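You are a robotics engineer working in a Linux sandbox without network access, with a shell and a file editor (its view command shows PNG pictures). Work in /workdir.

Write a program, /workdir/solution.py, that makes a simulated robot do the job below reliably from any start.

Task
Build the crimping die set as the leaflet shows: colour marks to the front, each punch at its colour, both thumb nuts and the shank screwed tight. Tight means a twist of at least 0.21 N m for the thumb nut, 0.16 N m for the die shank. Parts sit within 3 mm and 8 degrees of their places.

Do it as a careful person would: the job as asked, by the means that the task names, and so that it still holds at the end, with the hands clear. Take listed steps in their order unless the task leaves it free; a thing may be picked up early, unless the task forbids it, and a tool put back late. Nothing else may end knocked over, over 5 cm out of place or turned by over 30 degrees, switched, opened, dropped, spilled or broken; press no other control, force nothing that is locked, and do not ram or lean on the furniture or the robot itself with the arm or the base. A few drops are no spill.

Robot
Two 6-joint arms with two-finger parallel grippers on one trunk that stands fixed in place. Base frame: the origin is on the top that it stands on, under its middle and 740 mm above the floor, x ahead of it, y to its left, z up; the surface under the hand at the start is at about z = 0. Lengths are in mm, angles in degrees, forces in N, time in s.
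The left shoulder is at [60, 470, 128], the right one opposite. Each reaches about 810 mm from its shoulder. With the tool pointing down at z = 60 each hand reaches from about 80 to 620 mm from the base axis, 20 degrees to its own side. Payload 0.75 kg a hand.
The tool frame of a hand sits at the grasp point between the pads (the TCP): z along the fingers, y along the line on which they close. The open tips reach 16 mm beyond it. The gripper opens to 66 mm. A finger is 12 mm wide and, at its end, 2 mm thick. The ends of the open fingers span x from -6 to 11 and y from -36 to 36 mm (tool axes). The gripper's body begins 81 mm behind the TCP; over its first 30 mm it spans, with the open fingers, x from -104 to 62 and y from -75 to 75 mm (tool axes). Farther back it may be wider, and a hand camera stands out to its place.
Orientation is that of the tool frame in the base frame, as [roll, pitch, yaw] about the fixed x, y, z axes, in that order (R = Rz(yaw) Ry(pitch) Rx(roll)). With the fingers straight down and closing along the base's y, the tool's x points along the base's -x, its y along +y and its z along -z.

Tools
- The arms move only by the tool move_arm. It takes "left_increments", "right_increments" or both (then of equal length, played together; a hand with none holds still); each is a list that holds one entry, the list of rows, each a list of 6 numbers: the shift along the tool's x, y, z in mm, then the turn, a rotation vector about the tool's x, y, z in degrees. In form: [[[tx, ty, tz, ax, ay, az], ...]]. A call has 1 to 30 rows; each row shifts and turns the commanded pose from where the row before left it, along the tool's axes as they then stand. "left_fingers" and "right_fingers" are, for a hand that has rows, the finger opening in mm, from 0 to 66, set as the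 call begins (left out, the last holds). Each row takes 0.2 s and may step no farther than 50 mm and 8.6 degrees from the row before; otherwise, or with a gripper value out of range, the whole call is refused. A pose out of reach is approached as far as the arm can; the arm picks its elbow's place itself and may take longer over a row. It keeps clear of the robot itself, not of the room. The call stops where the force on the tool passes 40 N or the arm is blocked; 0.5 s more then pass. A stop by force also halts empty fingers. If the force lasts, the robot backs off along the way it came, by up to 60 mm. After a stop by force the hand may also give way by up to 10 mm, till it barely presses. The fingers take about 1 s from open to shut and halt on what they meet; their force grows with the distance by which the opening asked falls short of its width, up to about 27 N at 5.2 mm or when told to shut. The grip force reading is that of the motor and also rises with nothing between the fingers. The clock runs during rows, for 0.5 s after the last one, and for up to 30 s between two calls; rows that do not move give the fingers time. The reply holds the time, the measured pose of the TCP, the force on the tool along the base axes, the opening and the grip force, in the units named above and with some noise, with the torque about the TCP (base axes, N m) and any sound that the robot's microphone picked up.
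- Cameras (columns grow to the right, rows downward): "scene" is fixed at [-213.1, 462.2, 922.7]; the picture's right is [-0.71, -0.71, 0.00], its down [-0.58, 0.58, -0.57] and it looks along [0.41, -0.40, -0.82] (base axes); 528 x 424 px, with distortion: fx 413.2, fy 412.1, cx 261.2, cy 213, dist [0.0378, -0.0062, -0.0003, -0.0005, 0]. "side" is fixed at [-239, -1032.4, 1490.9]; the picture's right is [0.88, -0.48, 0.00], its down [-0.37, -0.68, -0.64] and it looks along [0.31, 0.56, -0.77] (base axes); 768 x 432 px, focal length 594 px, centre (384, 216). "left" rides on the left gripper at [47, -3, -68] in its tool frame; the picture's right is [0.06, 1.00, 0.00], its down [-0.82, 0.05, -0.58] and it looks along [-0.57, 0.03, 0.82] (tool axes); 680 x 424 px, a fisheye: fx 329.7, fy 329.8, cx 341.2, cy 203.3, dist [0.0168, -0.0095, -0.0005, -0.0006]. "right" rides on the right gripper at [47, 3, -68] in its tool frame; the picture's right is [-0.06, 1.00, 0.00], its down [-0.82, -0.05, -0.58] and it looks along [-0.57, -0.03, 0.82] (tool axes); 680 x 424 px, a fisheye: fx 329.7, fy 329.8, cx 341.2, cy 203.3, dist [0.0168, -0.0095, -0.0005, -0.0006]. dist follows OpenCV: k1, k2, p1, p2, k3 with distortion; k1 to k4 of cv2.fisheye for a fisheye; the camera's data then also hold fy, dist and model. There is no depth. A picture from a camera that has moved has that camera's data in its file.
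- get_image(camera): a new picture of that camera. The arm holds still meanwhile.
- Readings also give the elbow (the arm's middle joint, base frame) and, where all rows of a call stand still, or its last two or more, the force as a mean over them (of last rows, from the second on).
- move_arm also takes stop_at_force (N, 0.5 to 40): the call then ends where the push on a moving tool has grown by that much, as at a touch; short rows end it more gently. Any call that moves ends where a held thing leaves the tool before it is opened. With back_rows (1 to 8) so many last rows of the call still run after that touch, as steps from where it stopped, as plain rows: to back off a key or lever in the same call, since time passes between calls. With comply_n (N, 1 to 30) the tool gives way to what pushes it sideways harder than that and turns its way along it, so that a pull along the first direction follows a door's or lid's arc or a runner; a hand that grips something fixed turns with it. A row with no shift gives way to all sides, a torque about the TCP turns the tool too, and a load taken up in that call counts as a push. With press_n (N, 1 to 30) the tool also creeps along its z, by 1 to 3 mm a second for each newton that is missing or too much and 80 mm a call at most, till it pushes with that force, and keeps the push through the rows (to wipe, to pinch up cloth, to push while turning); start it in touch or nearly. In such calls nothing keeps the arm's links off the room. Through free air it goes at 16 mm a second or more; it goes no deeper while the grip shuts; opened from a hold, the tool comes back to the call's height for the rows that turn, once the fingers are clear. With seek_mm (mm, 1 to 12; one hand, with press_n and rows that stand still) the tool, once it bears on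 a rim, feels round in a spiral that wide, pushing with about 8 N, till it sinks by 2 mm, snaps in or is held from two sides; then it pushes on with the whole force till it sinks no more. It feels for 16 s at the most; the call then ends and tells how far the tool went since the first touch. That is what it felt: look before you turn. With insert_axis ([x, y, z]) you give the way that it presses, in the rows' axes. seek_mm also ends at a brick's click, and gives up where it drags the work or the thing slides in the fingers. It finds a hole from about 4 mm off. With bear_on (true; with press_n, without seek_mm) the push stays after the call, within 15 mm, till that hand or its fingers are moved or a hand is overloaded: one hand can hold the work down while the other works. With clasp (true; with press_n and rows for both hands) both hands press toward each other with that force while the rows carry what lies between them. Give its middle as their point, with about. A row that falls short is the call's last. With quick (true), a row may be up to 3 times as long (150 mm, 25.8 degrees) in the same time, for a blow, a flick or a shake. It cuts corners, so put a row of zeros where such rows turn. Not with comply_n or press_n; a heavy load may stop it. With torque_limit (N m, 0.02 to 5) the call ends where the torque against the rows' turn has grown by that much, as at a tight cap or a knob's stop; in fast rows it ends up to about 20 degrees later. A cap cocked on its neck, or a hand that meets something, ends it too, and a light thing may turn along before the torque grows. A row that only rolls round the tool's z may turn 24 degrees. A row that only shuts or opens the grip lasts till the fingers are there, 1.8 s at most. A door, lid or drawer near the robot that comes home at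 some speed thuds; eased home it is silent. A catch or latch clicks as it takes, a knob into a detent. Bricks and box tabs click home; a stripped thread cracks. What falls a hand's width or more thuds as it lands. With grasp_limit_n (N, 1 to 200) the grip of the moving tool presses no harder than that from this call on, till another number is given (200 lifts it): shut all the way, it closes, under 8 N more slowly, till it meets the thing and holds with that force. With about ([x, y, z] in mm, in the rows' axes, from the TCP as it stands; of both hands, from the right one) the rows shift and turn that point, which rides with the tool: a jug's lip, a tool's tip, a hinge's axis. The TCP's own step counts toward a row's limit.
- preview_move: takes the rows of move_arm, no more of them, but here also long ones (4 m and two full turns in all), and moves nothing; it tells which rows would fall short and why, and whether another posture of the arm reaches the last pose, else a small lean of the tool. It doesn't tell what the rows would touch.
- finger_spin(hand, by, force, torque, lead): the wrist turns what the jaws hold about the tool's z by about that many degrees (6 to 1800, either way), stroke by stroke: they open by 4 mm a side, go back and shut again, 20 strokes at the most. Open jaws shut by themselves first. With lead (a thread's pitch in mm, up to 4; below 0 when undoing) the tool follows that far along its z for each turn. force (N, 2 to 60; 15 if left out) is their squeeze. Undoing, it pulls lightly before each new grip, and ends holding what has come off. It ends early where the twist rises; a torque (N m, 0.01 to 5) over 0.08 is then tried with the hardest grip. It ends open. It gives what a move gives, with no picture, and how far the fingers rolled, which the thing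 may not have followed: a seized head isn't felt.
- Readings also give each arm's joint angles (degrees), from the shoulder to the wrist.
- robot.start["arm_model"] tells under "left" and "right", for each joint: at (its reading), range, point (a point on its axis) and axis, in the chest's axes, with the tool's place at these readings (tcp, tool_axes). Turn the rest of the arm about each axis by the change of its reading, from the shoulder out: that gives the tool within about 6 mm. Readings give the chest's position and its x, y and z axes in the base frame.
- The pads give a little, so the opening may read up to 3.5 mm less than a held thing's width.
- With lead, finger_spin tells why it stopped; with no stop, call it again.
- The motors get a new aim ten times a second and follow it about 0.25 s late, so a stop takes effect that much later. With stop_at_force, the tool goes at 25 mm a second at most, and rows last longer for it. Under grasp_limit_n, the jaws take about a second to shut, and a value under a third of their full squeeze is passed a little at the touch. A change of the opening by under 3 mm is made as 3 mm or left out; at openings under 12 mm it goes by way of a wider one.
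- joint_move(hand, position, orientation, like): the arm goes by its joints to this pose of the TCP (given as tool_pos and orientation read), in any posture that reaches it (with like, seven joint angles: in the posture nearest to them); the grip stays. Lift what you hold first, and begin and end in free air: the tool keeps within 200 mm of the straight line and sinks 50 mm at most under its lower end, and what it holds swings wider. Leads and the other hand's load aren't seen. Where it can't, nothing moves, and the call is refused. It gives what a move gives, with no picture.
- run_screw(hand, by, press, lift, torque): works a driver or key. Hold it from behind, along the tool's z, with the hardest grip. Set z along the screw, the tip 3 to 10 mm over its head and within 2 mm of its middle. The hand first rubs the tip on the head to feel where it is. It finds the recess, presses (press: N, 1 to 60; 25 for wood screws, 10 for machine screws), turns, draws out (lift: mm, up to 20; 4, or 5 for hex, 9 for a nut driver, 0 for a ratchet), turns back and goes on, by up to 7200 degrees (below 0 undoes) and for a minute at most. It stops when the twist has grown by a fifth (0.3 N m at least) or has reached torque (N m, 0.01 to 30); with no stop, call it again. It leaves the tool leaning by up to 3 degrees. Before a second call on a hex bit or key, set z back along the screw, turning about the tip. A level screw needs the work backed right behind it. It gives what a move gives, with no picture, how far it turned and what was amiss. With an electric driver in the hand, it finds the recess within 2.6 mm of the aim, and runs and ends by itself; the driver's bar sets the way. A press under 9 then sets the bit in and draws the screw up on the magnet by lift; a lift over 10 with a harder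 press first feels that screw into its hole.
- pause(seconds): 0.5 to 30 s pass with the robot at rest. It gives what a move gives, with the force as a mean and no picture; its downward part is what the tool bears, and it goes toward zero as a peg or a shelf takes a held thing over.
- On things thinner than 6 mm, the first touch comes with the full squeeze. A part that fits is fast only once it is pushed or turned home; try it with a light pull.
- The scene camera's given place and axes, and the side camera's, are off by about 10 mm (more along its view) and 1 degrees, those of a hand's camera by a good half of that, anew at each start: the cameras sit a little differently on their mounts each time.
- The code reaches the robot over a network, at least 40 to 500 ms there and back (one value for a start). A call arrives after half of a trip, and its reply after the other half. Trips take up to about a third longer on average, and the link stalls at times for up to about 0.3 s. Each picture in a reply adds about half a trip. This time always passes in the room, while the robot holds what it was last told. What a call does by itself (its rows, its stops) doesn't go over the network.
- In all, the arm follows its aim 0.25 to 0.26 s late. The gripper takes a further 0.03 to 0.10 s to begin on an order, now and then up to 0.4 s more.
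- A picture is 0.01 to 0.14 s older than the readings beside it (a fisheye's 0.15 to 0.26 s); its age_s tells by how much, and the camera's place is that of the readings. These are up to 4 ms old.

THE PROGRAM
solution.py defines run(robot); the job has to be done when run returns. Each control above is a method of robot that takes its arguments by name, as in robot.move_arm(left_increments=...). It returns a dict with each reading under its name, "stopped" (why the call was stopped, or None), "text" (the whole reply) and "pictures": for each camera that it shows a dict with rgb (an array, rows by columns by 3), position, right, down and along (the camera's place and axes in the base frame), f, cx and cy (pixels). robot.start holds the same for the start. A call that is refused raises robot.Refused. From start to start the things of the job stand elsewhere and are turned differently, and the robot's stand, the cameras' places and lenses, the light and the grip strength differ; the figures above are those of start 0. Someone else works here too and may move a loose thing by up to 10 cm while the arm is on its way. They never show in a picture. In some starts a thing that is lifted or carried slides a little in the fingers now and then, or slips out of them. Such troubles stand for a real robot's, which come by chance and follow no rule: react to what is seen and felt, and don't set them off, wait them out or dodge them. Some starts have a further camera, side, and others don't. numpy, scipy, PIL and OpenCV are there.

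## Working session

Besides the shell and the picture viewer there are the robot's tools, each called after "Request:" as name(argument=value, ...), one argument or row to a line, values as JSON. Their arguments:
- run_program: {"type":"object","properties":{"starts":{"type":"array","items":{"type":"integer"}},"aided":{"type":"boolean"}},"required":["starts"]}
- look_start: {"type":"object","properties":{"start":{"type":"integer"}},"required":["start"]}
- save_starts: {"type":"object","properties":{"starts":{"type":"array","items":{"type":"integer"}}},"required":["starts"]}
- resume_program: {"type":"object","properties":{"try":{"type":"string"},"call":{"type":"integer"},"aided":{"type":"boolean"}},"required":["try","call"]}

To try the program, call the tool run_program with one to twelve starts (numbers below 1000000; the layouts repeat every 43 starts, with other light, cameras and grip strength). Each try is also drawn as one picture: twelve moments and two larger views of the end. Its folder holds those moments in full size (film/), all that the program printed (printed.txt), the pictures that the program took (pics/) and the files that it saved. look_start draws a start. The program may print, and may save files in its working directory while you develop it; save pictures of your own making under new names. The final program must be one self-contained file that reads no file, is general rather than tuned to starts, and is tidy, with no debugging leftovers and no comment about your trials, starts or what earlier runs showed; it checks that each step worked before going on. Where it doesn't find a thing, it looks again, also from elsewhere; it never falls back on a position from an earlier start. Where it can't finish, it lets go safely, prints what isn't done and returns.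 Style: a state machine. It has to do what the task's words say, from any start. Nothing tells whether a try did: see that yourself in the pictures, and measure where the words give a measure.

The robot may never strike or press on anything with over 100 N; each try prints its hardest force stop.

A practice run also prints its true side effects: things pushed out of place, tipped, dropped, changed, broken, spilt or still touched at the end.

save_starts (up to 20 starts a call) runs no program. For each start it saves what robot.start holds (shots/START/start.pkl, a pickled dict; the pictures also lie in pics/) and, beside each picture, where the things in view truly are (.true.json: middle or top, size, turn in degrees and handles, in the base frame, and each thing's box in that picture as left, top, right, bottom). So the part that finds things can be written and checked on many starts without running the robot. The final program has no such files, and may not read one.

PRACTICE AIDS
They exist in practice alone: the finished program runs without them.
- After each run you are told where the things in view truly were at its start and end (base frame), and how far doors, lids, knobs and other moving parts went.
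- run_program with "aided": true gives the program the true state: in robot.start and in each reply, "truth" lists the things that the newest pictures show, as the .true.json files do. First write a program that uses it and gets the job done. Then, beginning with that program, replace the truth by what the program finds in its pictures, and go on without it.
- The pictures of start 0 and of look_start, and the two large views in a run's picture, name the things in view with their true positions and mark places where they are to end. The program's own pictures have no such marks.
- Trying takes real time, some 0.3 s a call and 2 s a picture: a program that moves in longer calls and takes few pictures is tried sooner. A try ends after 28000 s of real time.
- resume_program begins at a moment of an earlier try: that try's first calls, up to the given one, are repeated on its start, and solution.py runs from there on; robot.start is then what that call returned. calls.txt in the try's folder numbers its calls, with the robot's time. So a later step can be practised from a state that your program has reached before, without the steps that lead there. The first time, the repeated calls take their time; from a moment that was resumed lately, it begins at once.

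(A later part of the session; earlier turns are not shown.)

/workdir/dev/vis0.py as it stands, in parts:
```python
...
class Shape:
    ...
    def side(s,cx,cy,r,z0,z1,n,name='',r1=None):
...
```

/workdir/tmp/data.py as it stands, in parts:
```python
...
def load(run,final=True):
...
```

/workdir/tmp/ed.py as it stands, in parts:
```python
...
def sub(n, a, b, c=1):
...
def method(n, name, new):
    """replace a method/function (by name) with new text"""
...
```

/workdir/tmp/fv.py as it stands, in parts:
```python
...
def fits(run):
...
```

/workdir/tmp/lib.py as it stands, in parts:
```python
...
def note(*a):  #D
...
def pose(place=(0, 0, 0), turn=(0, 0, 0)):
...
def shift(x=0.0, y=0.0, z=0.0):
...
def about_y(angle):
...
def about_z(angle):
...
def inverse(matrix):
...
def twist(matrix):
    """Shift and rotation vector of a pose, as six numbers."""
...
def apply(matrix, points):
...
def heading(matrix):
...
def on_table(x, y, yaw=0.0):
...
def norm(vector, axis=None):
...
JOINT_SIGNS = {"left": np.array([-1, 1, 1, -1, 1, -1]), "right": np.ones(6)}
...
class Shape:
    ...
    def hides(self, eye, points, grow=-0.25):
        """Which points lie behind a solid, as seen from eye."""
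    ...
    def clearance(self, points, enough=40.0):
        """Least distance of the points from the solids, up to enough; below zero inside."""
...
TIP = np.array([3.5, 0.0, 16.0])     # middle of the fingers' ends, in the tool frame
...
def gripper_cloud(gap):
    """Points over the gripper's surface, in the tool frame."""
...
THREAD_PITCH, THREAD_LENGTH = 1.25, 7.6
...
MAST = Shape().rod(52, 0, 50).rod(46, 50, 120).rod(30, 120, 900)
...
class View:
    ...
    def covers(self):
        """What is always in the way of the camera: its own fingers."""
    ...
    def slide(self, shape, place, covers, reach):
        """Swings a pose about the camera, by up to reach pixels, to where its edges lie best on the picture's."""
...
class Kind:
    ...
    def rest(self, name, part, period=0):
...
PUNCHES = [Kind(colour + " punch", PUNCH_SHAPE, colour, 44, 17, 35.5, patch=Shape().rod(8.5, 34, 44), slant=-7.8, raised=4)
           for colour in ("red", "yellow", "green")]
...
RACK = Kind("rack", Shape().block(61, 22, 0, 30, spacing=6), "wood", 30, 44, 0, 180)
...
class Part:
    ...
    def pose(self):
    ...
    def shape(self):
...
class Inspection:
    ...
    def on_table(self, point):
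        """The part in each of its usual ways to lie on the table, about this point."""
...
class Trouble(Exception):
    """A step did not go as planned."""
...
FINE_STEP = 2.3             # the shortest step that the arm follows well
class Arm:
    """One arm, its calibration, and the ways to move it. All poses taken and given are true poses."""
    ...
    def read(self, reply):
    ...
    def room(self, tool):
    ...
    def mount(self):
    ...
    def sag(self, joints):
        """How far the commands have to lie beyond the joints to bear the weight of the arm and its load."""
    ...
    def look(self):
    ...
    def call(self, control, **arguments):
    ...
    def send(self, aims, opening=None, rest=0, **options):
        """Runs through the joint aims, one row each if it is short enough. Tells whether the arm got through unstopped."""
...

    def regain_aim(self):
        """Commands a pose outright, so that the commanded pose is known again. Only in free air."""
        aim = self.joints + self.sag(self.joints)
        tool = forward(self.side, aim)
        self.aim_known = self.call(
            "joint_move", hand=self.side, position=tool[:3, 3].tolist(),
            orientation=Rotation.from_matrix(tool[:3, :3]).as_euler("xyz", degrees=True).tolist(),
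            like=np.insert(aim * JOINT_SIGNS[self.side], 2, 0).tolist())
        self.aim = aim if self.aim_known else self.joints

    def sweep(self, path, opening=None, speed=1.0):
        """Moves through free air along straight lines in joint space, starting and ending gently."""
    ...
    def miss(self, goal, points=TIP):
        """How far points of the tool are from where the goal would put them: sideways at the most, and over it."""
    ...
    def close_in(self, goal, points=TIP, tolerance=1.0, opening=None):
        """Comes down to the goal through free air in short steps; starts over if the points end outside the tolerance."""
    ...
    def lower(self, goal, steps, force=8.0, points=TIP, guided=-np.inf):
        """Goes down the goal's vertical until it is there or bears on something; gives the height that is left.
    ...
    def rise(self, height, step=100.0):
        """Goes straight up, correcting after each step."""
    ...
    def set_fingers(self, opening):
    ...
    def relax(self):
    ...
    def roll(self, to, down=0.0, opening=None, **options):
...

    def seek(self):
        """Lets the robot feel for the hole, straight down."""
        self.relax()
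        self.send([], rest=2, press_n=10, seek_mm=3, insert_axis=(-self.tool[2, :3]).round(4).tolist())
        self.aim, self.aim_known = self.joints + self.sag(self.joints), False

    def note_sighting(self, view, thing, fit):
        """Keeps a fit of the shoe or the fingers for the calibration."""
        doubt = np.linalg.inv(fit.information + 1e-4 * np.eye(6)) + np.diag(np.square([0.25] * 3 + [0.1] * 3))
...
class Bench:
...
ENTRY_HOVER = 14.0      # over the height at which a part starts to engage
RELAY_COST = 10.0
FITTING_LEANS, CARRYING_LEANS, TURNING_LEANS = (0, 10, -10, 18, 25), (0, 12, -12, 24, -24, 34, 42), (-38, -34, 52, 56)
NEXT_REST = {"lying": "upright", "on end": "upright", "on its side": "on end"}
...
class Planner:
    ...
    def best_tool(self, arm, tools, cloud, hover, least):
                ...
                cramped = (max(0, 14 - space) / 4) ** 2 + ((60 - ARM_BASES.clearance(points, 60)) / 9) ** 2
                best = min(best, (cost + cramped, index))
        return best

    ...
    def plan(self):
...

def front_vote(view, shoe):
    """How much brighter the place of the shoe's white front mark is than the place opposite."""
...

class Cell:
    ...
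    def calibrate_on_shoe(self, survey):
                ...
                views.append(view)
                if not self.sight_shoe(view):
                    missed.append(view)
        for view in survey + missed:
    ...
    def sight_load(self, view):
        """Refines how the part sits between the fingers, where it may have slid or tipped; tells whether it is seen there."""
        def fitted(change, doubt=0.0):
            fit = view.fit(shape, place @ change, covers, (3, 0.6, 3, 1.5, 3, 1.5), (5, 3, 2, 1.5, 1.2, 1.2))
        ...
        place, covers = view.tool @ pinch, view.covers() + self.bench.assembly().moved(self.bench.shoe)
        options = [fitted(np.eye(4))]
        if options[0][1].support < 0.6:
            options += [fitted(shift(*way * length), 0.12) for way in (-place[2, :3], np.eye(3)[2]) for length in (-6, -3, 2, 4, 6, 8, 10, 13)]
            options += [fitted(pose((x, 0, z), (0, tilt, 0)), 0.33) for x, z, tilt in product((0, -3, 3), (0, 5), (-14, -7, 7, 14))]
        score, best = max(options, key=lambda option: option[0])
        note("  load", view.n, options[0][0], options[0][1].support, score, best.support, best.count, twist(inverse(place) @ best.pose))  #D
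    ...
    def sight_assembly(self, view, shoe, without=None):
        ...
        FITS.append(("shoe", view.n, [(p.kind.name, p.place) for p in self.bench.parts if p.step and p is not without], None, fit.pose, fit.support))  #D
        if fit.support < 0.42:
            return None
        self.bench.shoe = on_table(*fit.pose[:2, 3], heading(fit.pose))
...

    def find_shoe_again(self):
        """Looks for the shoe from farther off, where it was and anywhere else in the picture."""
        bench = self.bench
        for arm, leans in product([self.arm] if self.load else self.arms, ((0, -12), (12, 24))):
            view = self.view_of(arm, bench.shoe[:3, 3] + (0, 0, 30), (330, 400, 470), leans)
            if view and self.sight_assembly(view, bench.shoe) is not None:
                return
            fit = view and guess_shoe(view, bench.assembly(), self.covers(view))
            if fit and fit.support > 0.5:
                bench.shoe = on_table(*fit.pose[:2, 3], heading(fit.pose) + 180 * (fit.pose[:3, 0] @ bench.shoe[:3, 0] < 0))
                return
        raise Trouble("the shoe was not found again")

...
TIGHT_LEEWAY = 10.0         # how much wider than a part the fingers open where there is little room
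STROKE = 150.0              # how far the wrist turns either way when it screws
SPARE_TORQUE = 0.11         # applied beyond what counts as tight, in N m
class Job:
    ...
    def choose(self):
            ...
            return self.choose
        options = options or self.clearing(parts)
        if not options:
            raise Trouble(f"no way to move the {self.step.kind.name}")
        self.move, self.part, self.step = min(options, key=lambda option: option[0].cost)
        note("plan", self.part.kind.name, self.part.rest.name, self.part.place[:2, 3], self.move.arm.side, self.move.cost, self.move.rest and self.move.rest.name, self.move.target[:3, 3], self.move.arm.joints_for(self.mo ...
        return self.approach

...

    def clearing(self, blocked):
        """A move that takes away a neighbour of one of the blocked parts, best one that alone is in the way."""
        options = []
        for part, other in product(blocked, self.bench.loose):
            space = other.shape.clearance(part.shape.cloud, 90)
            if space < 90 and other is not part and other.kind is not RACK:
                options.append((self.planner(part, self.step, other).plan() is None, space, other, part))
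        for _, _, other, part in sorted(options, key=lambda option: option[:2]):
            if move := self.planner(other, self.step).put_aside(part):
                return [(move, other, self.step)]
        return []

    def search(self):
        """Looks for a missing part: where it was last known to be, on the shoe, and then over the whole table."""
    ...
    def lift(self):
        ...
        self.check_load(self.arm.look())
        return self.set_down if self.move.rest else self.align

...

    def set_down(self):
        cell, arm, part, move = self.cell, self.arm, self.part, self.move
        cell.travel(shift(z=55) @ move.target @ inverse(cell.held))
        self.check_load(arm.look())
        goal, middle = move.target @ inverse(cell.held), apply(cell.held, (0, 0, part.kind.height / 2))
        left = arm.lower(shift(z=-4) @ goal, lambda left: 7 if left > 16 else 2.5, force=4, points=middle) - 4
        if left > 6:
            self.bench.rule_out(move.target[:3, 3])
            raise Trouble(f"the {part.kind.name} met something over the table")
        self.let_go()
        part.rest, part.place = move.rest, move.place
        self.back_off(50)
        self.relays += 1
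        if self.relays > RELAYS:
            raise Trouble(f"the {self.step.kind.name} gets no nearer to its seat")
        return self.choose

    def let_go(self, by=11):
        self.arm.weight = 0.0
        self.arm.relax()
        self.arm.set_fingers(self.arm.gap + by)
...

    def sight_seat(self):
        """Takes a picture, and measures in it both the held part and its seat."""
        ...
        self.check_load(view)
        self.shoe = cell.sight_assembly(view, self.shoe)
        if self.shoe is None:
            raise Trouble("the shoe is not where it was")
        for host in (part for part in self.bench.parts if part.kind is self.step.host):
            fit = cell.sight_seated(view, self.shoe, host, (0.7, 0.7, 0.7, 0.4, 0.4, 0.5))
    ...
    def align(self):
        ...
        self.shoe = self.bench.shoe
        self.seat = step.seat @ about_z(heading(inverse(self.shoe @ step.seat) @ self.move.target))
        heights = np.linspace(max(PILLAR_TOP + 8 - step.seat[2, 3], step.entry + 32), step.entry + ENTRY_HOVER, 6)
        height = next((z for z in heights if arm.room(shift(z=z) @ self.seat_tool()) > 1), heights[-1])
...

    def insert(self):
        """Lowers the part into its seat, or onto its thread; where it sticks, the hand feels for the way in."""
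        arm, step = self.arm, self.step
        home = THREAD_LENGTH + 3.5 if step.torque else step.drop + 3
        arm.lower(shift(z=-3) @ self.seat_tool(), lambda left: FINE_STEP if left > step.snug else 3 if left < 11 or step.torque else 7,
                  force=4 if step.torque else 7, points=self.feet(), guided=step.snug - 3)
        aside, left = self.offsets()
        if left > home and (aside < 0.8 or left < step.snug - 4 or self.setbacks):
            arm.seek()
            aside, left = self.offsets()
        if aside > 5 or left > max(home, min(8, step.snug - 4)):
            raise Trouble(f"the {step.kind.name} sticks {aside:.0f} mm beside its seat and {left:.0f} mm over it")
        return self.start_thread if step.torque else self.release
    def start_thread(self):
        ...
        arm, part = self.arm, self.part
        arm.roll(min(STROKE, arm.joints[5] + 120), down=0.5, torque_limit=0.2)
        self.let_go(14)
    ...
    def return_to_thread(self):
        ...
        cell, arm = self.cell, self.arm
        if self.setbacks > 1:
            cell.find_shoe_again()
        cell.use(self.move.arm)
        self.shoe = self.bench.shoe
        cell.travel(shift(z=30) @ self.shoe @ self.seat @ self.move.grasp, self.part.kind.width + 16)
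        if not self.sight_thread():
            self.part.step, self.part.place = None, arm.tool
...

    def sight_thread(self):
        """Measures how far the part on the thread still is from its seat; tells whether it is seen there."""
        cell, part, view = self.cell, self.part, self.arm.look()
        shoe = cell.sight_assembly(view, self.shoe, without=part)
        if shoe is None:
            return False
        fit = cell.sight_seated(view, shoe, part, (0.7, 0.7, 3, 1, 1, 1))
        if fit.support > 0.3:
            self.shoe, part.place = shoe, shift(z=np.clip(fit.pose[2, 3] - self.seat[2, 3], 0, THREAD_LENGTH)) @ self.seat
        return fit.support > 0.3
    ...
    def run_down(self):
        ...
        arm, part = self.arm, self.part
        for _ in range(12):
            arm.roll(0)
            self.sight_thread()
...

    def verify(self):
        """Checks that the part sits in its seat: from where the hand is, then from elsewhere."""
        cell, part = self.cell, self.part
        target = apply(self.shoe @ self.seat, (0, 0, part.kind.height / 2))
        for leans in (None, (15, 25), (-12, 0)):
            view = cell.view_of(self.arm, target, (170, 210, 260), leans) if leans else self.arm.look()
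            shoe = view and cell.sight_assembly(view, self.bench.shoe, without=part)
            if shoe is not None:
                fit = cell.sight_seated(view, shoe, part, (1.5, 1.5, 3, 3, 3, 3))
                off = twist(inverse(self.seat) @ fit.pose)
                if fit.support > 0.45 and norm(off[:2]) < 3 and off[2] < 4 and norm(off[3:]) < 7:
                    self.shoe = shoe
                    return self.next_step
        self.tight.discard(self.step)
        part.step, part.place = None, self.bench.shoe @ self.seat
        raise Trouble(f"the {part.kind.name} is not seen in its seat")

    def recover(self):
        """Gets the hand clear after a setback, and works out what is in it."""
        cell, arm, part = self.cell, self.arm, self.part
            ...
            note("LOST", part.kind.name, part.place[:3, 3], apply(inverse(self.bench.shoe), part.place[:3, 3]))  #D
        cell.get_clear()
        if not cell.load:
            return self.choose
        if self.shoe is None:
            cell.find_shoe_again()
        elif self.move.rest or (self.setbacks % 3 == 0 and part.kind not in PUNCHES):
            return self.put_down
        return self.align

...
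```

```bash
cd /workdir && cat > tmp/t21.py <<'E'
import sys; sys.path.insert(0,'tmp')
from fv import *
np.set_printoptions(precision=2,suppress=True,linewidth=150)
for run in ['036_start12','034_start0','034_start2','034_start5']:
    d,V,F=fits(run);M=pickle.load(open(d+'/log.pkl','rb'))[1]
    for side in('right','left'):
        X=[];Y=[];Q=[]
        for m in M:
            if m[0]==side and m[9] and m[8]<=4 and m[1]>140:
                q=m[4];T=forward(side,q)
                L=np.array([forward(side,q+0.01*ax)[:3,3]-T[:3,3] for ax in np.eye(6)])/np.radians(0.01)
                a=Arm.__new__(Arm);a.weight=0
                X.append(L@m[5]/1000);Y.append(m[3]-q-a.sag(q))
        X,Y=np.array(X),np.array(Y)
        if len(X)<30: continue
        out=[]
        for j in range(5):
            A=np.c_[X[:,j],np.ones(len(X))];w=np.ones(len(X))
            for _ in range(8):
                c=np.linalg.lstsq(A*w[:,None],Y[:,j]*w,rcond=None)[0];r=Y[:,j]-A@c;w=1/np.sqrt(1+(r/0.15)**2)
            out.append(f'j{j+1} {c[0]:.2f} {c[1]:+.2f} mad {np.median(abs(r)):.2f}/{np.median(abs(Y[:,j]-np.median(Y[:,j]))):.2f}')
        print(run[4:],side[0],len(X),' | '.join(out))
E
python tmp/t21.py; sed -n 95,149p src/1_geometry.py | grep -v '^$' | cut -c1-170
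```

```text
start12 r 532 j1 -0.80 +0.01 mad 0.17/0.28 | j2 -0.43 +0.13 mad 0.19/0.22 | j3 -0.46 +0.11 mad 0.22/0.26 | j4 -0.17 +0.01 mad 0.10/0.10 | j5 0.17 -0.08 mad 0.18/0.19
start12 l 310 j1 -0.61 +0.03 mad 0.18/0.23 | j2 -0.36 +0.09 mad 0.32/0.43 | j3 -0.18 +0.18 mad 0.31/0.34 | j4 -0.09 +0.02 mad 0.08/0.09 | j5 -0.07 -0.08 mad 0.22/0.23
start0 r 736 j1 -0.54 +0.13 mad 0.26/0.29 | j2 -0.43 -0.26 mad 0.39/0.50 | j3 -0.39 +0.39 mad 0.44/0.50 | j4 0.04 -0.17 mad 0.18/0.19 | j5 0.28 -0.26 mad 0.25/0.27
start0 l 197 j1 -0.68 -0.06 mad 0.17/0.24 | j2 -0.55 +0.16 mad 0.18/0.18 | j3 -0.48 +0.12 mad 0.16/0.21 | j4 0.19 -0.07 mad 0.09/0.10 | j5 -0.02 -0.12 mad 0.13/0.13
start2 r 464 j1 -0.82 -0.06 mad 0.19/0.31 | j2 -0.52 +0.00 mad 0.23/0.25 | j3 -0.45 +0.20 mad 0.26/0.34 | j4 0.10 -0.03 mad 0.10/0.10 | j5 0.10 -0.01 mad 0.18/0.19
start2 l 352 j1 -0.54 -0.02 mad 0.18/0.27 | j2 -0.48 +0.17 mad 0.39/0.63 | j3 -0.22 -0.12 mad 0.29/0.33 | j4 -0.22 +0.00 mad 0.12/0.12 | j5 0.10 -0.00 mad 0.23/0.24
start5 r 393 j1 -0.66 +0.17 mad 0.18/0.25 | j2 -0.45 +0.09 mad 0.25/0.25 | j3 -0.41 +0.15 mad 0.24/0.36 | j4 -0.00 +0.02 mad 0.11/0.11 | j5 0.03 -0.04 mad 0.20/0.20
start5 l 327 j1 -0.74 -0.00 mad 0.18/0.32 | j2 -0.48 -0.01 mad 0.28/0.32 | j3 -0.32 +0.01 mad 0.20/0.27 | j4 0.12 -0.02 mad 0.11/0.11 | j5 -0.01 +0.03 mad 0.15/0.15
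    result[:3, :3] = rotation(axis / (norm(axis) + 1e-12) * angle) @ matrix[:3, :3]
    return result
def apart(a, b):
    """Horizontal distance of two poses."""
    return norm(a[:2, 3] - b[:2, 3])
def norm(vector, axis=None):
    return np.linalg.norm(vector, axis=axis)
def unit(vectors):
    return vectors / (np.linalg.norm(vectors, axis=-1, keepdims=True) + 1e-12)
def pointing_down(yaw, lean=0.0):
    """Tool orientation whose camera faces the heading yaw; a positive lean points it ahead."""
    return about_z(yaw) @ about_y(180 - lean)
# ---------------------------------------------------------------- kinematics
SHOULDER = {"left": np.array([60, 470, 128.0]), "right": np.array([60, -470, 128.0])}
JOINT_SIGNS = {"left": np.array([-1, 1, 1, -1, 1, -1]), "right": np.ones(6)}
JOINT_LOW = np.array([-150, -95, 14, -120, 10, -168])
JOINT_HIGH = np.array([150, 67, 165, 120, 120, 168])
ELBOW_OFFSET, UPPER_ARM, FOREARM, HAND = 60.0, 300.0, 300.0, 199.75
def forward(side, q):
    elbow = shift(*SHOULDER[side]) @ about_z(q[0]) @ about_y(q[1]) @ shift(ELBOW_OFFSET, 0, UPPER_ARM)
    wrist = elbow @ about_y(q[2]) @ shift(z=FOREARM)
    return wrist @ about_z(q[3]) @ about_y(q[4]) @ about_z(q[5]) @ shift(z=HAND)
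def backward(side, tool):
    """Joint angles of a tool pose; a pose beyond reach gives the stretched arm."""
    x, y, z = tool[:3, 3] - HAND * tool[:3, 2] - SHOULDER[side]
    out, upper = np.hypot(x, y), np.hypot(ELBOW_OFFSET, UPPER_ARM)
    bend = np.arccos(np.clip((out ** 2 + z ** 2 - upper ** 2 - FOREARM ** 2) / (2 * upper * FOREARM), -1, 1))
    crook = np.arctan2(ELBOW_OFFSET, UPPER_ARM)
    lift = np.arctan2(out, z) - np.arctan2(FOREARM * np.sin(bend), upper + FOREARM * np.cos(bend)) - crook
    q1, q2, q3 = np.degrees([np.arctan2(y, x), lift, bend + crook])
    rest = (rotation((0, 0, q1)) @ rotation((0, q2 + q3, 0))).T @ tool[:3, :3]
    wrist = np.arctan2(rest[1, 2], rest[0, 2]), np.arccos(np.clip(rest[2, 2], -1, 1)), np.arctan2(rest[2, 1], -rest[2, 0])
    return np.r_[q1, q2, q3, np.degrees(wrist)]
def joint_room(q):
    """How far the joints are from their nearest limit."""
    return min((q - JOINT_LOW).min(), (JOINT_HIGH - q).min())
```

```bash
cd /workdir && cat > tmp/t22.py <<'E'
import sys,re; sys.path.insert(0,'tmp')
from fv import *
for run in sys.argv[1:]:
    d,V,F=fits(run);M=pickle.load(open(d+'/log.pkl','rb'))[1]
    out=[]
    for t in re.findall(r'== release t=(\d+)',open(d+'/notes.txt').read()):
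        ms=[m for m in M if m[1]>int(t)+0.6][:5]
        P=[apply(forward(ms[0][0],ms[0][2]),TIP)]+[apply(forward(m[0],m[4]),TIP) for m in ms]
        out.append(('' if ms[0][9] else '*')+'/'.join(f'{norm((p-P[0])[:2]):.0f}' for p in P[1:5]))
    print(run[4:],' '.join(out))
E
python tmp/t22.py 036_start12 034_start0 034_start2 034_start5 034_start6 034_start7
```

```text
start12 *0/5/6/12 0/2/4/3 0/2/3/3 *0/6/6/7 0/1/3/3 1/1/4/2 0/1/5/2 0/2/3/2 1/1/1/0 1/1/5/3 1/2/5/3 0/1/4/2 1/1/4/2 1/1/3/2
start0 1/1/4/1 1/0/3/2 0/2/6/4 0/1/4/3 1/4/2/2 1/1/2/1 1/1/1/1 0/1/3/2 1/2/2/1 1/2/4/1 2/2/3/2 0/0/2/0 0/2/1/2 0/2/2/1
start2 0/2/8/4 0/2/2/3 1/1/4/2 0/2/4/3 1/1/2/2 0/3/6/4 0/2/5/4 0/2/3/3 1/1/1/2 1/4/4/4 1/1/2/2 0/1/3/2 1/1/4/2 0/0/3/1
start5 0/0/2/1 0/1/2/1 0/1/3/4 0/2/5/3 0/1/5/3 1/2/6/3 0/1/4/4 0/2/5/3 0/2/2/3 1/1/1/1 0/1/3/2 0/1/3/2 0/0/1/0 0/2/4/2
start6 0/2/4/3 0/1/4/2 0/2/6/3 0/1/3/3 0/2/4/2 0/3/5/5 0/2/3/2 0/2/4/2 0/1/2/2
start7 0/2/7/3 1/1/4/2 0/3/0/2 0/2/5/3 0/1/2/1 0/1/5/2 0/3/1/2 0/1/3/2 0/1/4/2 1/2/4/3 0/2/6/3 1/1/3/2 1/2/6/3 0/1/4/1
```

```bash
cd /workdir && cat tmp/ed.py && cat > tmp/e.py <<'E'
from ed import *
method('5_arm','regain_aim','''    def regain_aim(self):
        """Commands the present pose outright, so that the commanded pose is known again."""
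        aim = self.joints + self.sag(self.joints) + np.clip(self.bias, -0.5, 0.5)
        tool = forward(self.side, aim)
        self.aim_known = self.call(
            "joint_move", hand=self.side, position=tool[:3, 3].tolist(),
            orientation=Rotation.from_matrix(tool[:3, :3]).as_euler("xyz", degrees=True).tolist(),
            like=np.insert(aim * JOINT_SIGNS[self.side], 2, 0).tolist())
        self.aim, self.direction = aim if self.aim_known else self.joints, np.zeros(6)
        MOVES.append((self.side, self.t, self.joints, self.aim, self.joints, self.force, self.gap, self.grip, 0, self.aim_known))  #D
''')
method('5_arm','seek','''    def seek(self):
        """Lets the robot feel for the hole, straight down."""
        self.relax()
        self.send([], rest=2, press_n=10, seek_mm=3, insert_axis=(-self.tool[2, :3]).round(4).tolist())
        note("  seek", self.text.split("\\n")[:2])  #D
        self.regain_aim()
''')
method('9_job','offsets','''    def push_in(self, guided):
        """Lowers the held part until it bears on something; gives how far it then is beside its seat and over it."""
        arm, step = self.arm, self.step
        arm.lower(shift(z=-3) @ self.seat_tool(), lambda left: FINE_STEP if left > step.snug else 3 if left < 11 or step.torque else 7,
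                  force=4 if step.torque else 7, points=self.feet(), guided=guided)
        self.cell.sight_load(arm.look())
        note("  left", *arm.miss(self.seat_tool(), self.feet()))  #D
        return arm.miss(self.seat_tool(), self.feet())
''')
method('9_job','insert','''    def insert(self):
        """Lowers the part into its seat, or onto its thread; where it sticks, the hand feels for the way in."""
        step = self.step
        home = THREAD_LENGTH + 3.5 if step.torque else step.drop + 3
        aside, left = self.push_in(step.snug - 3)
        if left > home and (aside < 0.8 or left < step.snug - 4 or self.setbacks):
            self.arm.seek()
            aside, left = self.push_in(np.inf)
        if aside > 5 or left > max(home, min(8, step.snug - 4)):
            raise Trouble(f"the {step.kind.name} sticks {aside:.0f} mm beside its seat and {left:.0f} mm over it")
        return self.start_thread if step.torque else self.release
''')
method('9_job','let_go','''    def let_go(self, by=None):
        """Opens the fingers by so much, or as far as there is room."""
        arm, obstacles = self.arm, self.bench.obstacles(self.part)
        arm.weight = 0.0
        arm.relax()
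        roomy = (by for by in (26, 21, 16) if obstacles.clearance(apply(arm.tool, gripper_cloud(arm.gap + by)) + (0, 0, 3)) > 3)
        arm.set_fingers(arm.gap + (by or next(roomy, 11)))
        self.cell.load = None
''')
sub('9_job','STROKE = 150.0              # how far the wrist turns either way when it screws','STROKE = 114.0              # how far the wrist turns either way when it screws: as much as one call can watch')
sub('9_job','for _ in range(12):\n            arm.roll(0)','for _ in range(16):\n            arm.roll(0)')
sub('9_job','arm.roll(min(STROKE, arm.joints[5] + 120), down=0.5, torque_limit=0.2)','arm.roll(min(150, arm.joints[5] + 120), down=0.5, torque_limit=0.2)')
E
cd tmp && python e.py && cd .. && python build.py r=036_start12/131 at=1
```

```text
import glob
def sub(n, a, b, c=1):
    path=glob.glob(f'/workdir/src/{n}_*.py')[0]
    s=open(path).read(); assert a in s, (path,a); open(path,'w').write(s.replace(a,b,c))
def method(n, name, new):
    """replace a method/function (by name) with new text"""
    import re
    path=glob.glob(f'/workdir/src/{n}_*.py')[0]; L=open(path).read().split('\n')
    i=next(i for i,l in enumerate(L) if re.match(rf'\s*def {name}\(',l)); ind=len(L[i])-len(L[i].lstrip())
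    j=i+1
    while j<len(L) and (not L[j].strip() or len(L[j])-len(L[j].lstrip())>ind): j+=1
    while not L[j-1].strip(): j-=1
    if not new.strip(): j+=1
    open(path,'w').write('\n'.join(L[:i]+(new.strip('\n').split('\n') if new.strip() else [])+L[j:]))Traceback (most recent call last):
  File "/workdir/tmp/e.py", line 2, in <module>
    method('5_arm','regain_aim','''    def regain_aim(self):
    ~~~~~~^^^^^^^^^^^^^^^^^^^^^^^^^^^^^^^^^^^^^^^^^^^^^^^^^^
            """Commands the present pose outright, so that the commanded pose is known again."""
            ^^^^^^^^^^^^^^^^^^^^^^^^^^^^^^^^^^^^^^^^^^^^^^^^^^^^^^^^^^^^^^^^^^^^^^^^^^^^^^^^^^^^
    ...<7 lines>...
            MOVES.append((self.side, self.t, self.joints, self.aim, self.joints, self.force, self.gap, self.grip, 0, self.aim_known))  #D
            ^^^^^^^^^^^^^^^^^^^^^^^^^^^^^^^^^^^^^^^^^^^^^^^^^^^^^^^^^^^^^^^^^^^^^^^^^^^^^^^^^^^^^^^^^^^^^^^^^^^^^^^^^^^^^^^^^^^^^^^^^^^^^
    ''')
    ^^^^
  File "/workdir/tmp/ed.py", line 8, in method
    path=glob.glob(f'/workdir/src/{n}_*.py')[0]; L=open(path).read().split('\n')
         ~~~~~~~~~~~~~~~~~~~~~~~~~~~~~~~~~~~^^^
IndexError: list index out of range
```

Request:
resume_program(
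  try="036_start12",
  call=131,
)

```text
start 12: the program crashed; ended at 256 s after 0 calls; force stops 0; side effects: die anvil is still touched; picture: runs/037_start12/film.png
truly, at the start (base frame, mm): die shoe middle [216.0, -154.0, 63.0], turned -75.0 degrees; anvil middle [17.0, -100.0, 12.0], turned 40.0 degrees; strip guide middle [265.0, 196.0, 10.0], turned 59.0 degrees; stop post middle [314.0, 345.0, 20.0], turned 180.0 degrees; die spring middle [275.0, 110.0, 25.0], turned 24.0 degrees; guide bush middle [350.0, 229.0, 14.0], turned -15.0 degrees; strip guide middle [181.0, 155.0, 10.0], turned 174.0 degrees; stop post middle [120.0, 260.0, 20.0], turned -141.0 degrees; die spring middle [208.0, 216.0, 25.0], turned -88.0 degrees; guide bush middle [111.0, 209.0, 14.0], turned 57.0 degrees; punch plate middle [370.0, 19.0, 6.0], turned 90.0 degrees; wire punch middle [198.0, -451.0, 26.0], turned -78.0 degrees; sleeve punch middle [181.0, -368.0, 26.0], turned -78.0 degrees; trim punch middle [189.0, -410.0, 26.0], turned -78.0 degrees; top plate middle [345.0, -237.0, 11.0], turned -97.0 degrees; thumb nut middle [260.0, -313.0, 8.0], turned -85.0 degrees
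truly, at the end (base frame, mm): die shoe middle [216.0, -154.0, 63.0], turned -75.0 degrees; anvil middle [215.0, -154.0, 41.0], turned -74.0 degrees; strip guide middle [265.0, 196.0, 10.0], turned 59.0 degrees; stop post middle [314.0, 345.0, 20.0], turned 180.0 degrees; die spring middle [275.0, 110.0, 25.0], turned 24.0 degrees; guide bush middle [350.0, 229.0, 14.0], turned -15.0 degrees; strip guide middle [181.0, 155.0, 10.0], turned 174.0 degrees; stop post middle [120.0, 260.0, 20.0], turned -141.0 degrees; die spring middle [208.0, 216.0, 25.0], turned -88.0 degrees; guide bush middle [111.0, 209.0, 14.0], turned 57.0 degrees; punch plate middle [370.0, 19.0, 6.0], turned 90.0 degrees; wire punch middle [198.0, -451.0, 26.0], turned -78.0 degrees; sleeve punch middle [181.0, -368.0, 26.0], turned -78.0 degrees; trim punch middle [189.0, -410.0, 26.0], turned -78.0 degrees; top plate middle [345.0, -237.0, 11.0], turned -97.0 degrees; thumb nut middle [260.0, -313.0, 8.0], turned -85.0 degrees
Traceback (most recent call last):
  File "solution.py", line 2442, in run
    job, name = restore(robot, RESUME)  #D
                ~~~~~~~^^^^^^^^^^^^^^^
  File "solution.py", line 2437, in restore
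    job, name, CALLS[0] = U(open(path, "rb")).load()  #D
                            ~~~~^^^^^^^^^^^^
TypeError: expected str, bytes or os.PathLike object, not NoneType
```

```bash
cd /workdir && sed -i "s#{n}_\*.py#{str(n).split(\"_\")[0]}_*.py#g" tmp/ed.py && cd tmp && python e.py && cd .. && python build.py r=036_start12/131 at=1 && tail -1 solution.py
```

```text
RESUME, STATE, STOP_AT, STOP_AFTER = '/workdir/runs/036_start12/s131.pkl', None, 1, 99  #D
```

Request:
resume_program(
  try="036_start12",
  call=131,
)

```text
start 12: the program ran to its end; ended at 267 s after 11 calls; force stops 0; side effects: none; picture: runs/038_start12/film.png
truly, at the start (base frame, mm): die shoe middle [216.0, -154.0, 63.0], turned -75.0 degrees; anvil middle [17.0, -100.0, 12.0], turned 40.0 degrees; strip guide middle [265.0, 196.0, 10.0], turned 59.0 degrees; stop post middle [314.0, 345.0, 20.0], turned 180.0 degrees; die spring middle [275.0, 110.0, 25.0], turned 24.0 degrees; guide bush middle [350.0, 229.0, 14.0], turned -15.0 degrees; strip guide middle [181.0, 155.0, 10.0], turned 174.0 degrees; stop post middle [120.0, 260.0, 20.0], turned -141.0 degrees; die spring middle [208.0, 216.0, 25.0], turned -88.0 degrees; guide bush middle [111.0, 209.0, 14.0], turned 57.0 degrees; punch plate middle [370.0, 19.0, 6.0], turned 90.0 degrees; wire punch middle [198.0, -451.0, 26.0], turned -78.0 degrees; sleeve punch middle [181.0, -368.0, 26.0], turned -78.0 degrees; trim punch middle [189.0, -410.0, 26.0], turned -78.0 degrees; top plate middle [345.0, -237.0, 11.0], turned -97.0 degrees; thumb nut middle [260.0, -313.0, 8.0], turned -85.0 degrees
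truly, at the end (base frame, mm): die shoe middle [216.0, -154.0, 63.0], turned -75.0 degrees; anvil middle [215.0, -154.0, 34.0], turned -75.0 degrees; strip guide middle [265.0, 196.0, 10.0], turned 59.0 degrees; stop post middle [314.0, 345.0, 20.0], turned 180.0 degrees; die spring middle [275.0, 110.0, 25.0], turned 24.0 degrees; guide bush middle [350.0, 229.0, 14.0], turned -15.0 degrees; strip guide middle [181.0, 155.0, 10.0], turned 174.0 degrees; stop post middle [120.0, 260.0, 20.0], turned -141.0 degrees; die spring middle [208.0, 216.0, 25.0], turned -88.0 degrees; guide bush middle [111.0, 209.0, 14.0], turned 57.0 degrees; punch plate middle [370.0, 19.0, 6.0], turned 90.0 degrees; wire punch middle [198.0, -451.0, 26.0], turned -78.0 degrees; sleeve punch middle [181.0, -368.0, 26.0], turned -78.0 degrees; trim punch middle [189.0, -410.0, 26.0], turned -78.0 degrees; top plate middle [345.0, -237.0, 11.0], turned -97.0 degrees; thumb nut middle [260.0, -313.0, 8.0], turned -85.0 degrees
Not done: strip guide, strip guide, stop post, stop post, spring, spring, guide bush, guide bush, punch plate, red punch, yellow punch, green punch, top plate, thumb nut, thumb nut, shank
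```

```bash
cd /workdir && cat > tmp/probe.py <<'E'
def probe(self):
    self.shoe = self.shoe @ shift(0.8, 1.6, 0)
    self.arm.rise(12)
    self.arm.close_in(shift(z=self.step.snug + 2) @ self.seat_tool(), self.feet(), tolerance=0.5)
    self.setbacks = 1
    return self.insert
E
python build.py r=036_start12/131 at=1 state=probe
```

```text
(no output)
```

Request:
resume_program(
  try="036_start12",
  call=131,
)

```text
start 12: the program ran to its end; ended at 280 s after 24 calls; force stops 0; side effects: none; picture: runs/039_start12/film.png
truly, at the start (base frame, mm): die shoe middle [216.0, -154.0, 63.0], turned -75.0 degrees; anvil middle [17.0, -100.0, 12.0], turned 40.0 degrees; strip guide middle [265.0, 196.0, 10.0], turned 59.0 degrees; stop post middle [314.0, 345.0, 20.0], turned 180.0 degrees; die spring middle [275.0, 110.0, 25.0], turned 24.0 degrees; guide bush middle [350.0, 229.0, 14.0], turned -15.0 degrees; strip guide middle [181.0, 155.0, 10.0], turned 174.0 degrees; stop post middle [120.0, 260.0, 20.0], turned -141.0 degrees; die spring middle [208.0, 216.0, 25.0], turned -88.0 degrees; guide bush middle [111.0, 209.0, 14.0], turned 57.0 degrees; punch plate middle [370.0, 19.0, 6.0], turned 90.0 degrees; wire punch middle [198.0, -451.0, 26.0], turned -78.0 degrees; sleeve punch middle [181.0, -368.0, 26.0], turned -78.0 degrees; trim punch middle [189.0, -410.0, 26.0], turned -78.0 degrees; top plate middle [345.0, -237.0, 11.0], turned -97.0 degrees; thumb nut middle [260.0, -313.0, 8.0], turned -85.0 degrees
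truly, at the end (base frame, mm): die shoe middle [216.0, -154.0, 63.0], turned -75.0 degrees; anvil middle [216.0, -154.0, 34.0], turned -75.0 degrees; strip guide middle [265.0, 196.0, 10.0], turned 59.0 degrees; stop post middle [314.0, 345.0, 20.0], turned 180.0 degrees; die spring middle [275.0, 110.0, 25.0], turned 24.0 degrees; guide bush middle [350.0, 229.0, 14.0], turned -15.0 degrees; strip guide middle [181.0, 155.0, 10.0], turned 174.0 degrees; stop post middle [120.0, 260.0, 20.0], turned -141.0 degrees; die spring middle [208.0, 216.0, 25.0], turned -88.0 degrees; guide bush middle [111.0, 209.0, 14.0], turned 57.0 degrees; punch plate middle [370.0, 19.0, 6.0], turned 90.0 degrees; wire punch middle [198.0, -451.0, 26.0], turned -78.0 degrees; sleeve punch middle [181.0, -368.0, 26.0], turned -78.0 degrees; trim punch middle [189.0, -410.0, 26.0], turned -78.0 degrees; top plate middle [345.0, -237.0, 11.0], turned -97.0 degrees; thumb nut middle [260.0, -313.0, 8.0], turned -85.0 degrees
Not done: strip guide, strip guide, stop post, stop post, spring, spring, guide bush, guide bush, punch plate, red punch, yellow punch, green punch, top plate, thumb nut, thumb nut, shank
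```

```bash
cd /workdir && cut -c1-420 runs/039_start12/notes.txt; python tmp/mv.py 039_start12 262 330 | tail -22
```

```text
== probe t=256 calls=131
   close n0.1/9.0 g0.5/7.3 g0.8/4.4 g0.6/2.0 g0.6/-0.3 n0.3/9.5 g0.8/6.9 g0.5/4.1 g1.1/2.5 g0.7/0.3
== insert t=268 calls=143
   lower g0.4/9.1:0 g0.9/7.8:4 g1.4/7.2:6 g1.7/4.3:7 g1.9/3.4:15
  load 0 1.01 0.65 1.01 0.65 96 [ 0.2  0.1 -0.3 -0.5  0.6  0.3]
  left 1.85 0.72
== release t=273 calls=149
== verify t=280 calls=154
  shoe 1 0.65 233 [ 0.2 -0.   0.1 -0.2  0.1 -0. ]
  seated 1 anvil 0.86 96 [ 0.8  0.1  0.7 -0.1 -1. ]
== next_step t=280 calls=155
== choose t=280 calls=155Traceback (most recent call last):
  File "/workdir/tmp/mv.py", line 6, in <module>
    n=max(i for i,v in enumerate(V) if v['t']<=t1);S=[f for f in F if f[0]=='shoe' and f[1]<=n][-1][4]
                                                     ~~~~~~~~~~~~~~~~~~~~~~~~~~~~~~~~~~~~~~~~~~^^^^
IndexError: list index out of range
```

```bash
cd /workdir && cat > tmp/e.py <<'E'
from ed import *
method(9,'push_in','''    def push_in(self, force, guided=np.inf):
        """Lowers the held part until it bears on something; gives how far it then is beside its seat and over it."""
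        arm, step = self.arm, self.step
        arm.lower(shift(z=-3) @ self.seat_tool(), lambda left: FINE_STEP if left > step.snug else 3 if left < 11 or step.torque else 7,
                  force=force, points=self.feet(), guided=guided)
        self.cell.sight_load(arm.look())
        note("  left", *arm.miss(self.seat_tool(), self.feet()))  #D
        return arm.miss(self.seat_tool(), self.feet())
''')
method(9,'insert','''    def insert(self):
        """Lowers the part into its seat, or onto its thread; where it sticks, the hand pushes harder, then feels for the way in."""
        step = self.step
        home, force = (THREAD_LENGTH + 3.5, 4) if step.torque else (step.drop + 3, 7)
        aside, left = self.push_in(force, step.snug - 3)
        if home < left < step.snug - 1:
            aside, left = self.push_in(force + 4)
        if left > home and (aside < 0.8 or left < step.snug - 4 or self.setbacks):
            self.arm.seek()
            aside, left = self.push_in(force)
        if aside > 5 or left > max(home, min(8, step.snug - 4)):
            raise Trouble(f"the {step.kind.name} sticks {aside:.0f} mm beside its seat and {left:.0f} mm over it")
        return self.start_thread if step.torque else self.release
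''')
method(9,'verify','''    def verify(self):
        """Checks that the part sits in its seat: from where the hand is, then also from elsewhere."""
        cell, part, agreeing, expected = self.cell, self.part, 0, 0
        target = apply(self.shoe @ self.seat, (0, 0, part.kind.height / 2))
        for leans in (None, (15, 25), (-12, 0)):
            view = cell.view_of(self.arm, target, (170, 210, 260), leans) if leans else self.arm.look()
            shoe = view and cell.sight_assembly(view, self.bench.shoe, without=part)
            if shoe is not None:
                fit = cell.sight_seated(view, shoe, part, (1.5, 1.5, 3, 3, 3, 3))
                off = twist(inverse(self.seat) @ fit.pose)
                agreeing += fit.support * fit.count * (norm(off[:2]) < 3 and off[2] < 4 and norm(off[3:]) < 7)
                expected += fit.count
                if agreeing > 0.45 * expected + 4:
                    self.shoe = shoe
                    return self.next_step
        self.tight.discard(self.step)
        part.step, part.place, self.shoe = None, self.bench.shoe @ self.seat, None
        raise Trouble(f"the {part.kind.name} is not seen in its seat")
''')
method(9,'sight_thread','''    def sight_thread(self):
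        """Measures how far the part on the thread still is from its seat; tells whether it is seen there."""
        cell, part, view = self.cell, self.part, self.arm.look()
        self.sight_shoe(view, without=part)
        fit = cell.sight_seated(view, self.shoe, part, (0.7, 0.7, 3, 1, 1, 1))
        if fit.support > 0.3:
            part.place = shift(z=np.clip(fit.pose[2, 3] - self.seat[2, 3], 0, THREAD_LENGTH)) @ self.seat
        return fit.support > 0.3
''')
sub(9,'''        self.shoe = cell.sight_assembly(view, self.shoe)
        if self.shoe is None:
            raise Trouble("the shoe is not where it was")
''','''        self.sight_shoe(view)
''')
sub(9,'''    def sight_seat(self):''','''    def sight_shoe(self, view, without=None):
        self.shoe = self.cell.sight_assembly(view, self.shoe, without)
        if self.shoe is None:
            raise Trouble("the shoe is not where it was")

    def sight_seat(self):''')
sub(9,'''        if self.setbacks > 1:
            cell.find_shoe_again()
        cell.use(self.move.arm)''','''        cell.use(self.move.arm)''')
sub(9,'''        cell.get_clear()
        if not cell.load:
            return self.choose
        if self.shoe is None:
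            cell.find_shoe_again()
        elif self.move.rest or (self.setbacks % 3 == 0 and part.kind not in PUNCHES):
            return self.put_down
        return self.align''','''        cell.get_clear()
        if self.shoe is None:
            self.shoe = cell.find_shoe_again()
        if not cell.load:
            return self.choose
        return self.put_down if self.move.rest or (self.setbacks % 3 == 0 and part.kind not in PUNCHES) else self.align''')
sub(9,'''        self.seat = step.seat @ about_z(heading(inverse(self.shoe @ step.seat) @ self.move.target))
''','')
sub(9,'''key=lambda option: option[0].cost)
''','''key=lambda option: option[0].cost)
        self.seat = inverse(self.bench.shoe) @ self.move.target
''')
method(9,'clearing','''    def clearing(self, blocked):
        """A move that takes away a neighbour that is in the way of one of the blocked parts, best one that alone is."""
        options = []
        for part in blocked:
            spaces = {other: other.shape.clearance(part.shape.cloud, 90) for other in self.bench.loose if other is not part and other.kind is not RACK}
            near = [other for other, space in spaces.items() if space < 90]
            if near and self.planner(part, self.step, *near).plan():
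                options += [(self.planner(part, self.step, other).plan() is None, spaces[other], other, part) for other in near]
        for _, _, other, part in sorted(options, key=lambda option: option[:2]):
            if move := self.planner(other, self.step).put_aside(part):
                return [(move, other, self.step)]
        return []
''')
method(9,'set_down','''    def set_down(self):
        """Sets the held part on the table. If it is unclear how it hangs in the fingers, it is then looked for there."""
        cell, arm, part, move = self.cell, self.arm, self.part, self.move
        cell.travel(shift(z=55) @ move.target @ inverse(cell.held))
        if arm.gap < 3:
            raise Trouble(f"the {part.kind.name} has left the fingers")
        seen = cell.sight_load(arm.look())
        goal, middle = move.target @ inverse(cell.held), apply(cell.held, (0, 0, part.kind.height / 2))
        left = arm.lower(shift(z=-4) @ goal, lambda left: 7 if left > 16 and seen else 2.5, force=4, points=middle) - 4
        if left > 6 and seen:
            self.bench.rule_out(move.target[:3, 3])
            raise Trouble(f"the {part.kind.name} met something over the table")
        self.let_go()
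        part.rest, part.place = move.rest if seen else None, move.place
        self.back_off(50)
        self.relays += 1
        if self.relays > RELAYS:
            raise Trouble(f"the {self.step.kind.name} gets no nearer to its seat")
        return self.choose
''')
sub(8,'if fit.support < 0.42:\n            return None','if fit.support < 0.35:\n            return None')
sub(8,'''        options = [fitted(np.eye(4))]
''','''        options = [fitted(np.eye(4))]
        if options[0][1].count < 15:
            note("  load hidden", view.n)  #D
            return True
''')
sub(8,'tells whether it is seen there."""\n        def fitted','tells whether it may be there."""\n        def fitted')
method(8,'find_shoe_again','''    def find_shoe_again(self):
        """Looks for the shoe from farther off, where it was and anywhere else in the picture; gives its pose."""
        bench = self.bench
        for arm, leans in product([self.arm] if self.load else sorted(self.arms, key=lambda arm: arm is not self.arm), ((0, -12), (12, 24))):
            if view := self.view_of(arm, bench.shoe[:3, 3] + (0, 0, 30), (300, 360, 430), leans):
                fit = locate_shoe(view, bench.assembly(), bench.shoe, self.covers(view))
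                note("  shoe again", view.n, fit.support, fit.count, twist(inverse(bench.shoe) @ fit.pose))  #D
                if fit.support > 0.5:
                    bench.shoe = on_table(*fit.pose[:2, 3], heading(fit.pose))
                    return bench.shoe
        raise Trouble("the shoe was not found again")
''')
sub(8,'def front_vote(','''def locate_shoe(view, assembly, shoe, covers):
    """Fits the shoe where it was; failing that, shifted and turned from there, or wherever its colour is."""
    def fitted(start):
        return view.fit(assembly, start, covers, (8, 8, 3, 1, 1, 5), (7, 5, 4, 3, 2, 1.5, 1.2, 1.2))

    fits = [fitted(shoe)]
    if fits[0].support < 0.65:
        guess = guess_shoe(view, assembly, covers).pose
        fits.append(fitted(guess @ about_z(180 * (guess[:3, 0] @ shoe[:3, 0] < 0))))
        fits += [fitted(view.slide(assembly, shoe @ about_z(turn), covers, 60)) for turn in range(-24, 25, 6)]
    return max(fits, key=lambda fit: fit.support)


def front_vote(''')
sub(7,'''                best = min(best, (cost + cramped, index))''','''                hidden = self.obstacles.hides(apply(tools[index], arm.mount[:3, 3]), apply(tools[index], IN_SIGHT)).mean()
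                best = min(best, (cost + cramped + 9 * hidden, index))''')
sub(7,'RELAY_COST = 10.0','RELAY_COST = 10.0\nIN_SIGHT = TIP + np.array([(10, y, -6) for y in (-7, 0, 7)])     # points that the camera should see at work')
E
cd tmp && python e.py && cd .. && python build.py lib && cat > tmp/t23.py <<'E'
import sys,time; sys.path.insert(0,'tmp')
from fv import *
np.set_printoptions(precision=1,suppress=True)
d,V,F=fits('036_start12');job=snap('036_start12',1201)
for n in (198,199,200,201,202,224,226):
    v=view(d,V,n);t=time.time();f=locate_shoe(v,job.bench.assembly(),job.bench.shoe,v.covers())
    print(n,f'{f.support:.2f}',f.count,f.pose[:3,3],round(heading(f.pose),1),round(time.time()-t,1))
job=snap('036_start13');p=job.bench.parts[0];print(p.rest.name,p.place[:3,3],heading(p.place))
for a in job.cell.arms:
  for lean in (0,24,34,42,52,-24,-38):
    out=[]
    for off in (0,12,24):
      best=-99
      for s,c in product((1,-1),(0,180)):
        tool=p.pose@shift(s*off,0,12)@about_z(c)@about_y(180-lean)@shift(*-TIP)
        if a.room(tool)>1: best=max(best,MAST.clearance(apply(tool,gripper_cloud(38))))
      out.append(round(best))
    print(a.side,lean,out,end=' | ')
E
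python tmp/t23.py
```

```text
198 0.40 501 [ 240.6 -156.8   -4.6] -65.5 3.8
199 0.60 649 [ 239.4 -155.8   -0.3] -65.4 4.2
200 0.58 506 [ 241.3 -156.9    2.3] -65.3 3.5
201 0.69 654 [ 240.  -156.3   -0.4] -65.3 3.6
202 0.37 402 [ 245.8 -156.     2.2] -65.1 3.0
224 0.50 756 [ 239.8 -157.6    0.6] -65.2 3.6
226 0.41 661 [ 238.9 -155.6    6.1] -65.6 3.7
upright [ 32.8 -74.9  -0. ] 27.853862832987204
right 0 [-19, -19, -16] | right 24 [-12, -9, 1] | right 34 [-6, 0, 6] | right 42 [-2, 2, 9] | right 52 [0, 6, 14] | right -24 [-12, -5, 3] | right -38 [-1, 3, 10] | left 0 [-19, -19, -16] | left 24 [-12, -12, -9] | left 34 [-13, -6, 0] | left 42 [-7, -2, 3] | left 52 [-4, 0, 5] | left -24 [-12, -12, -5] | left -38 [-7, -2, 3] | 
```

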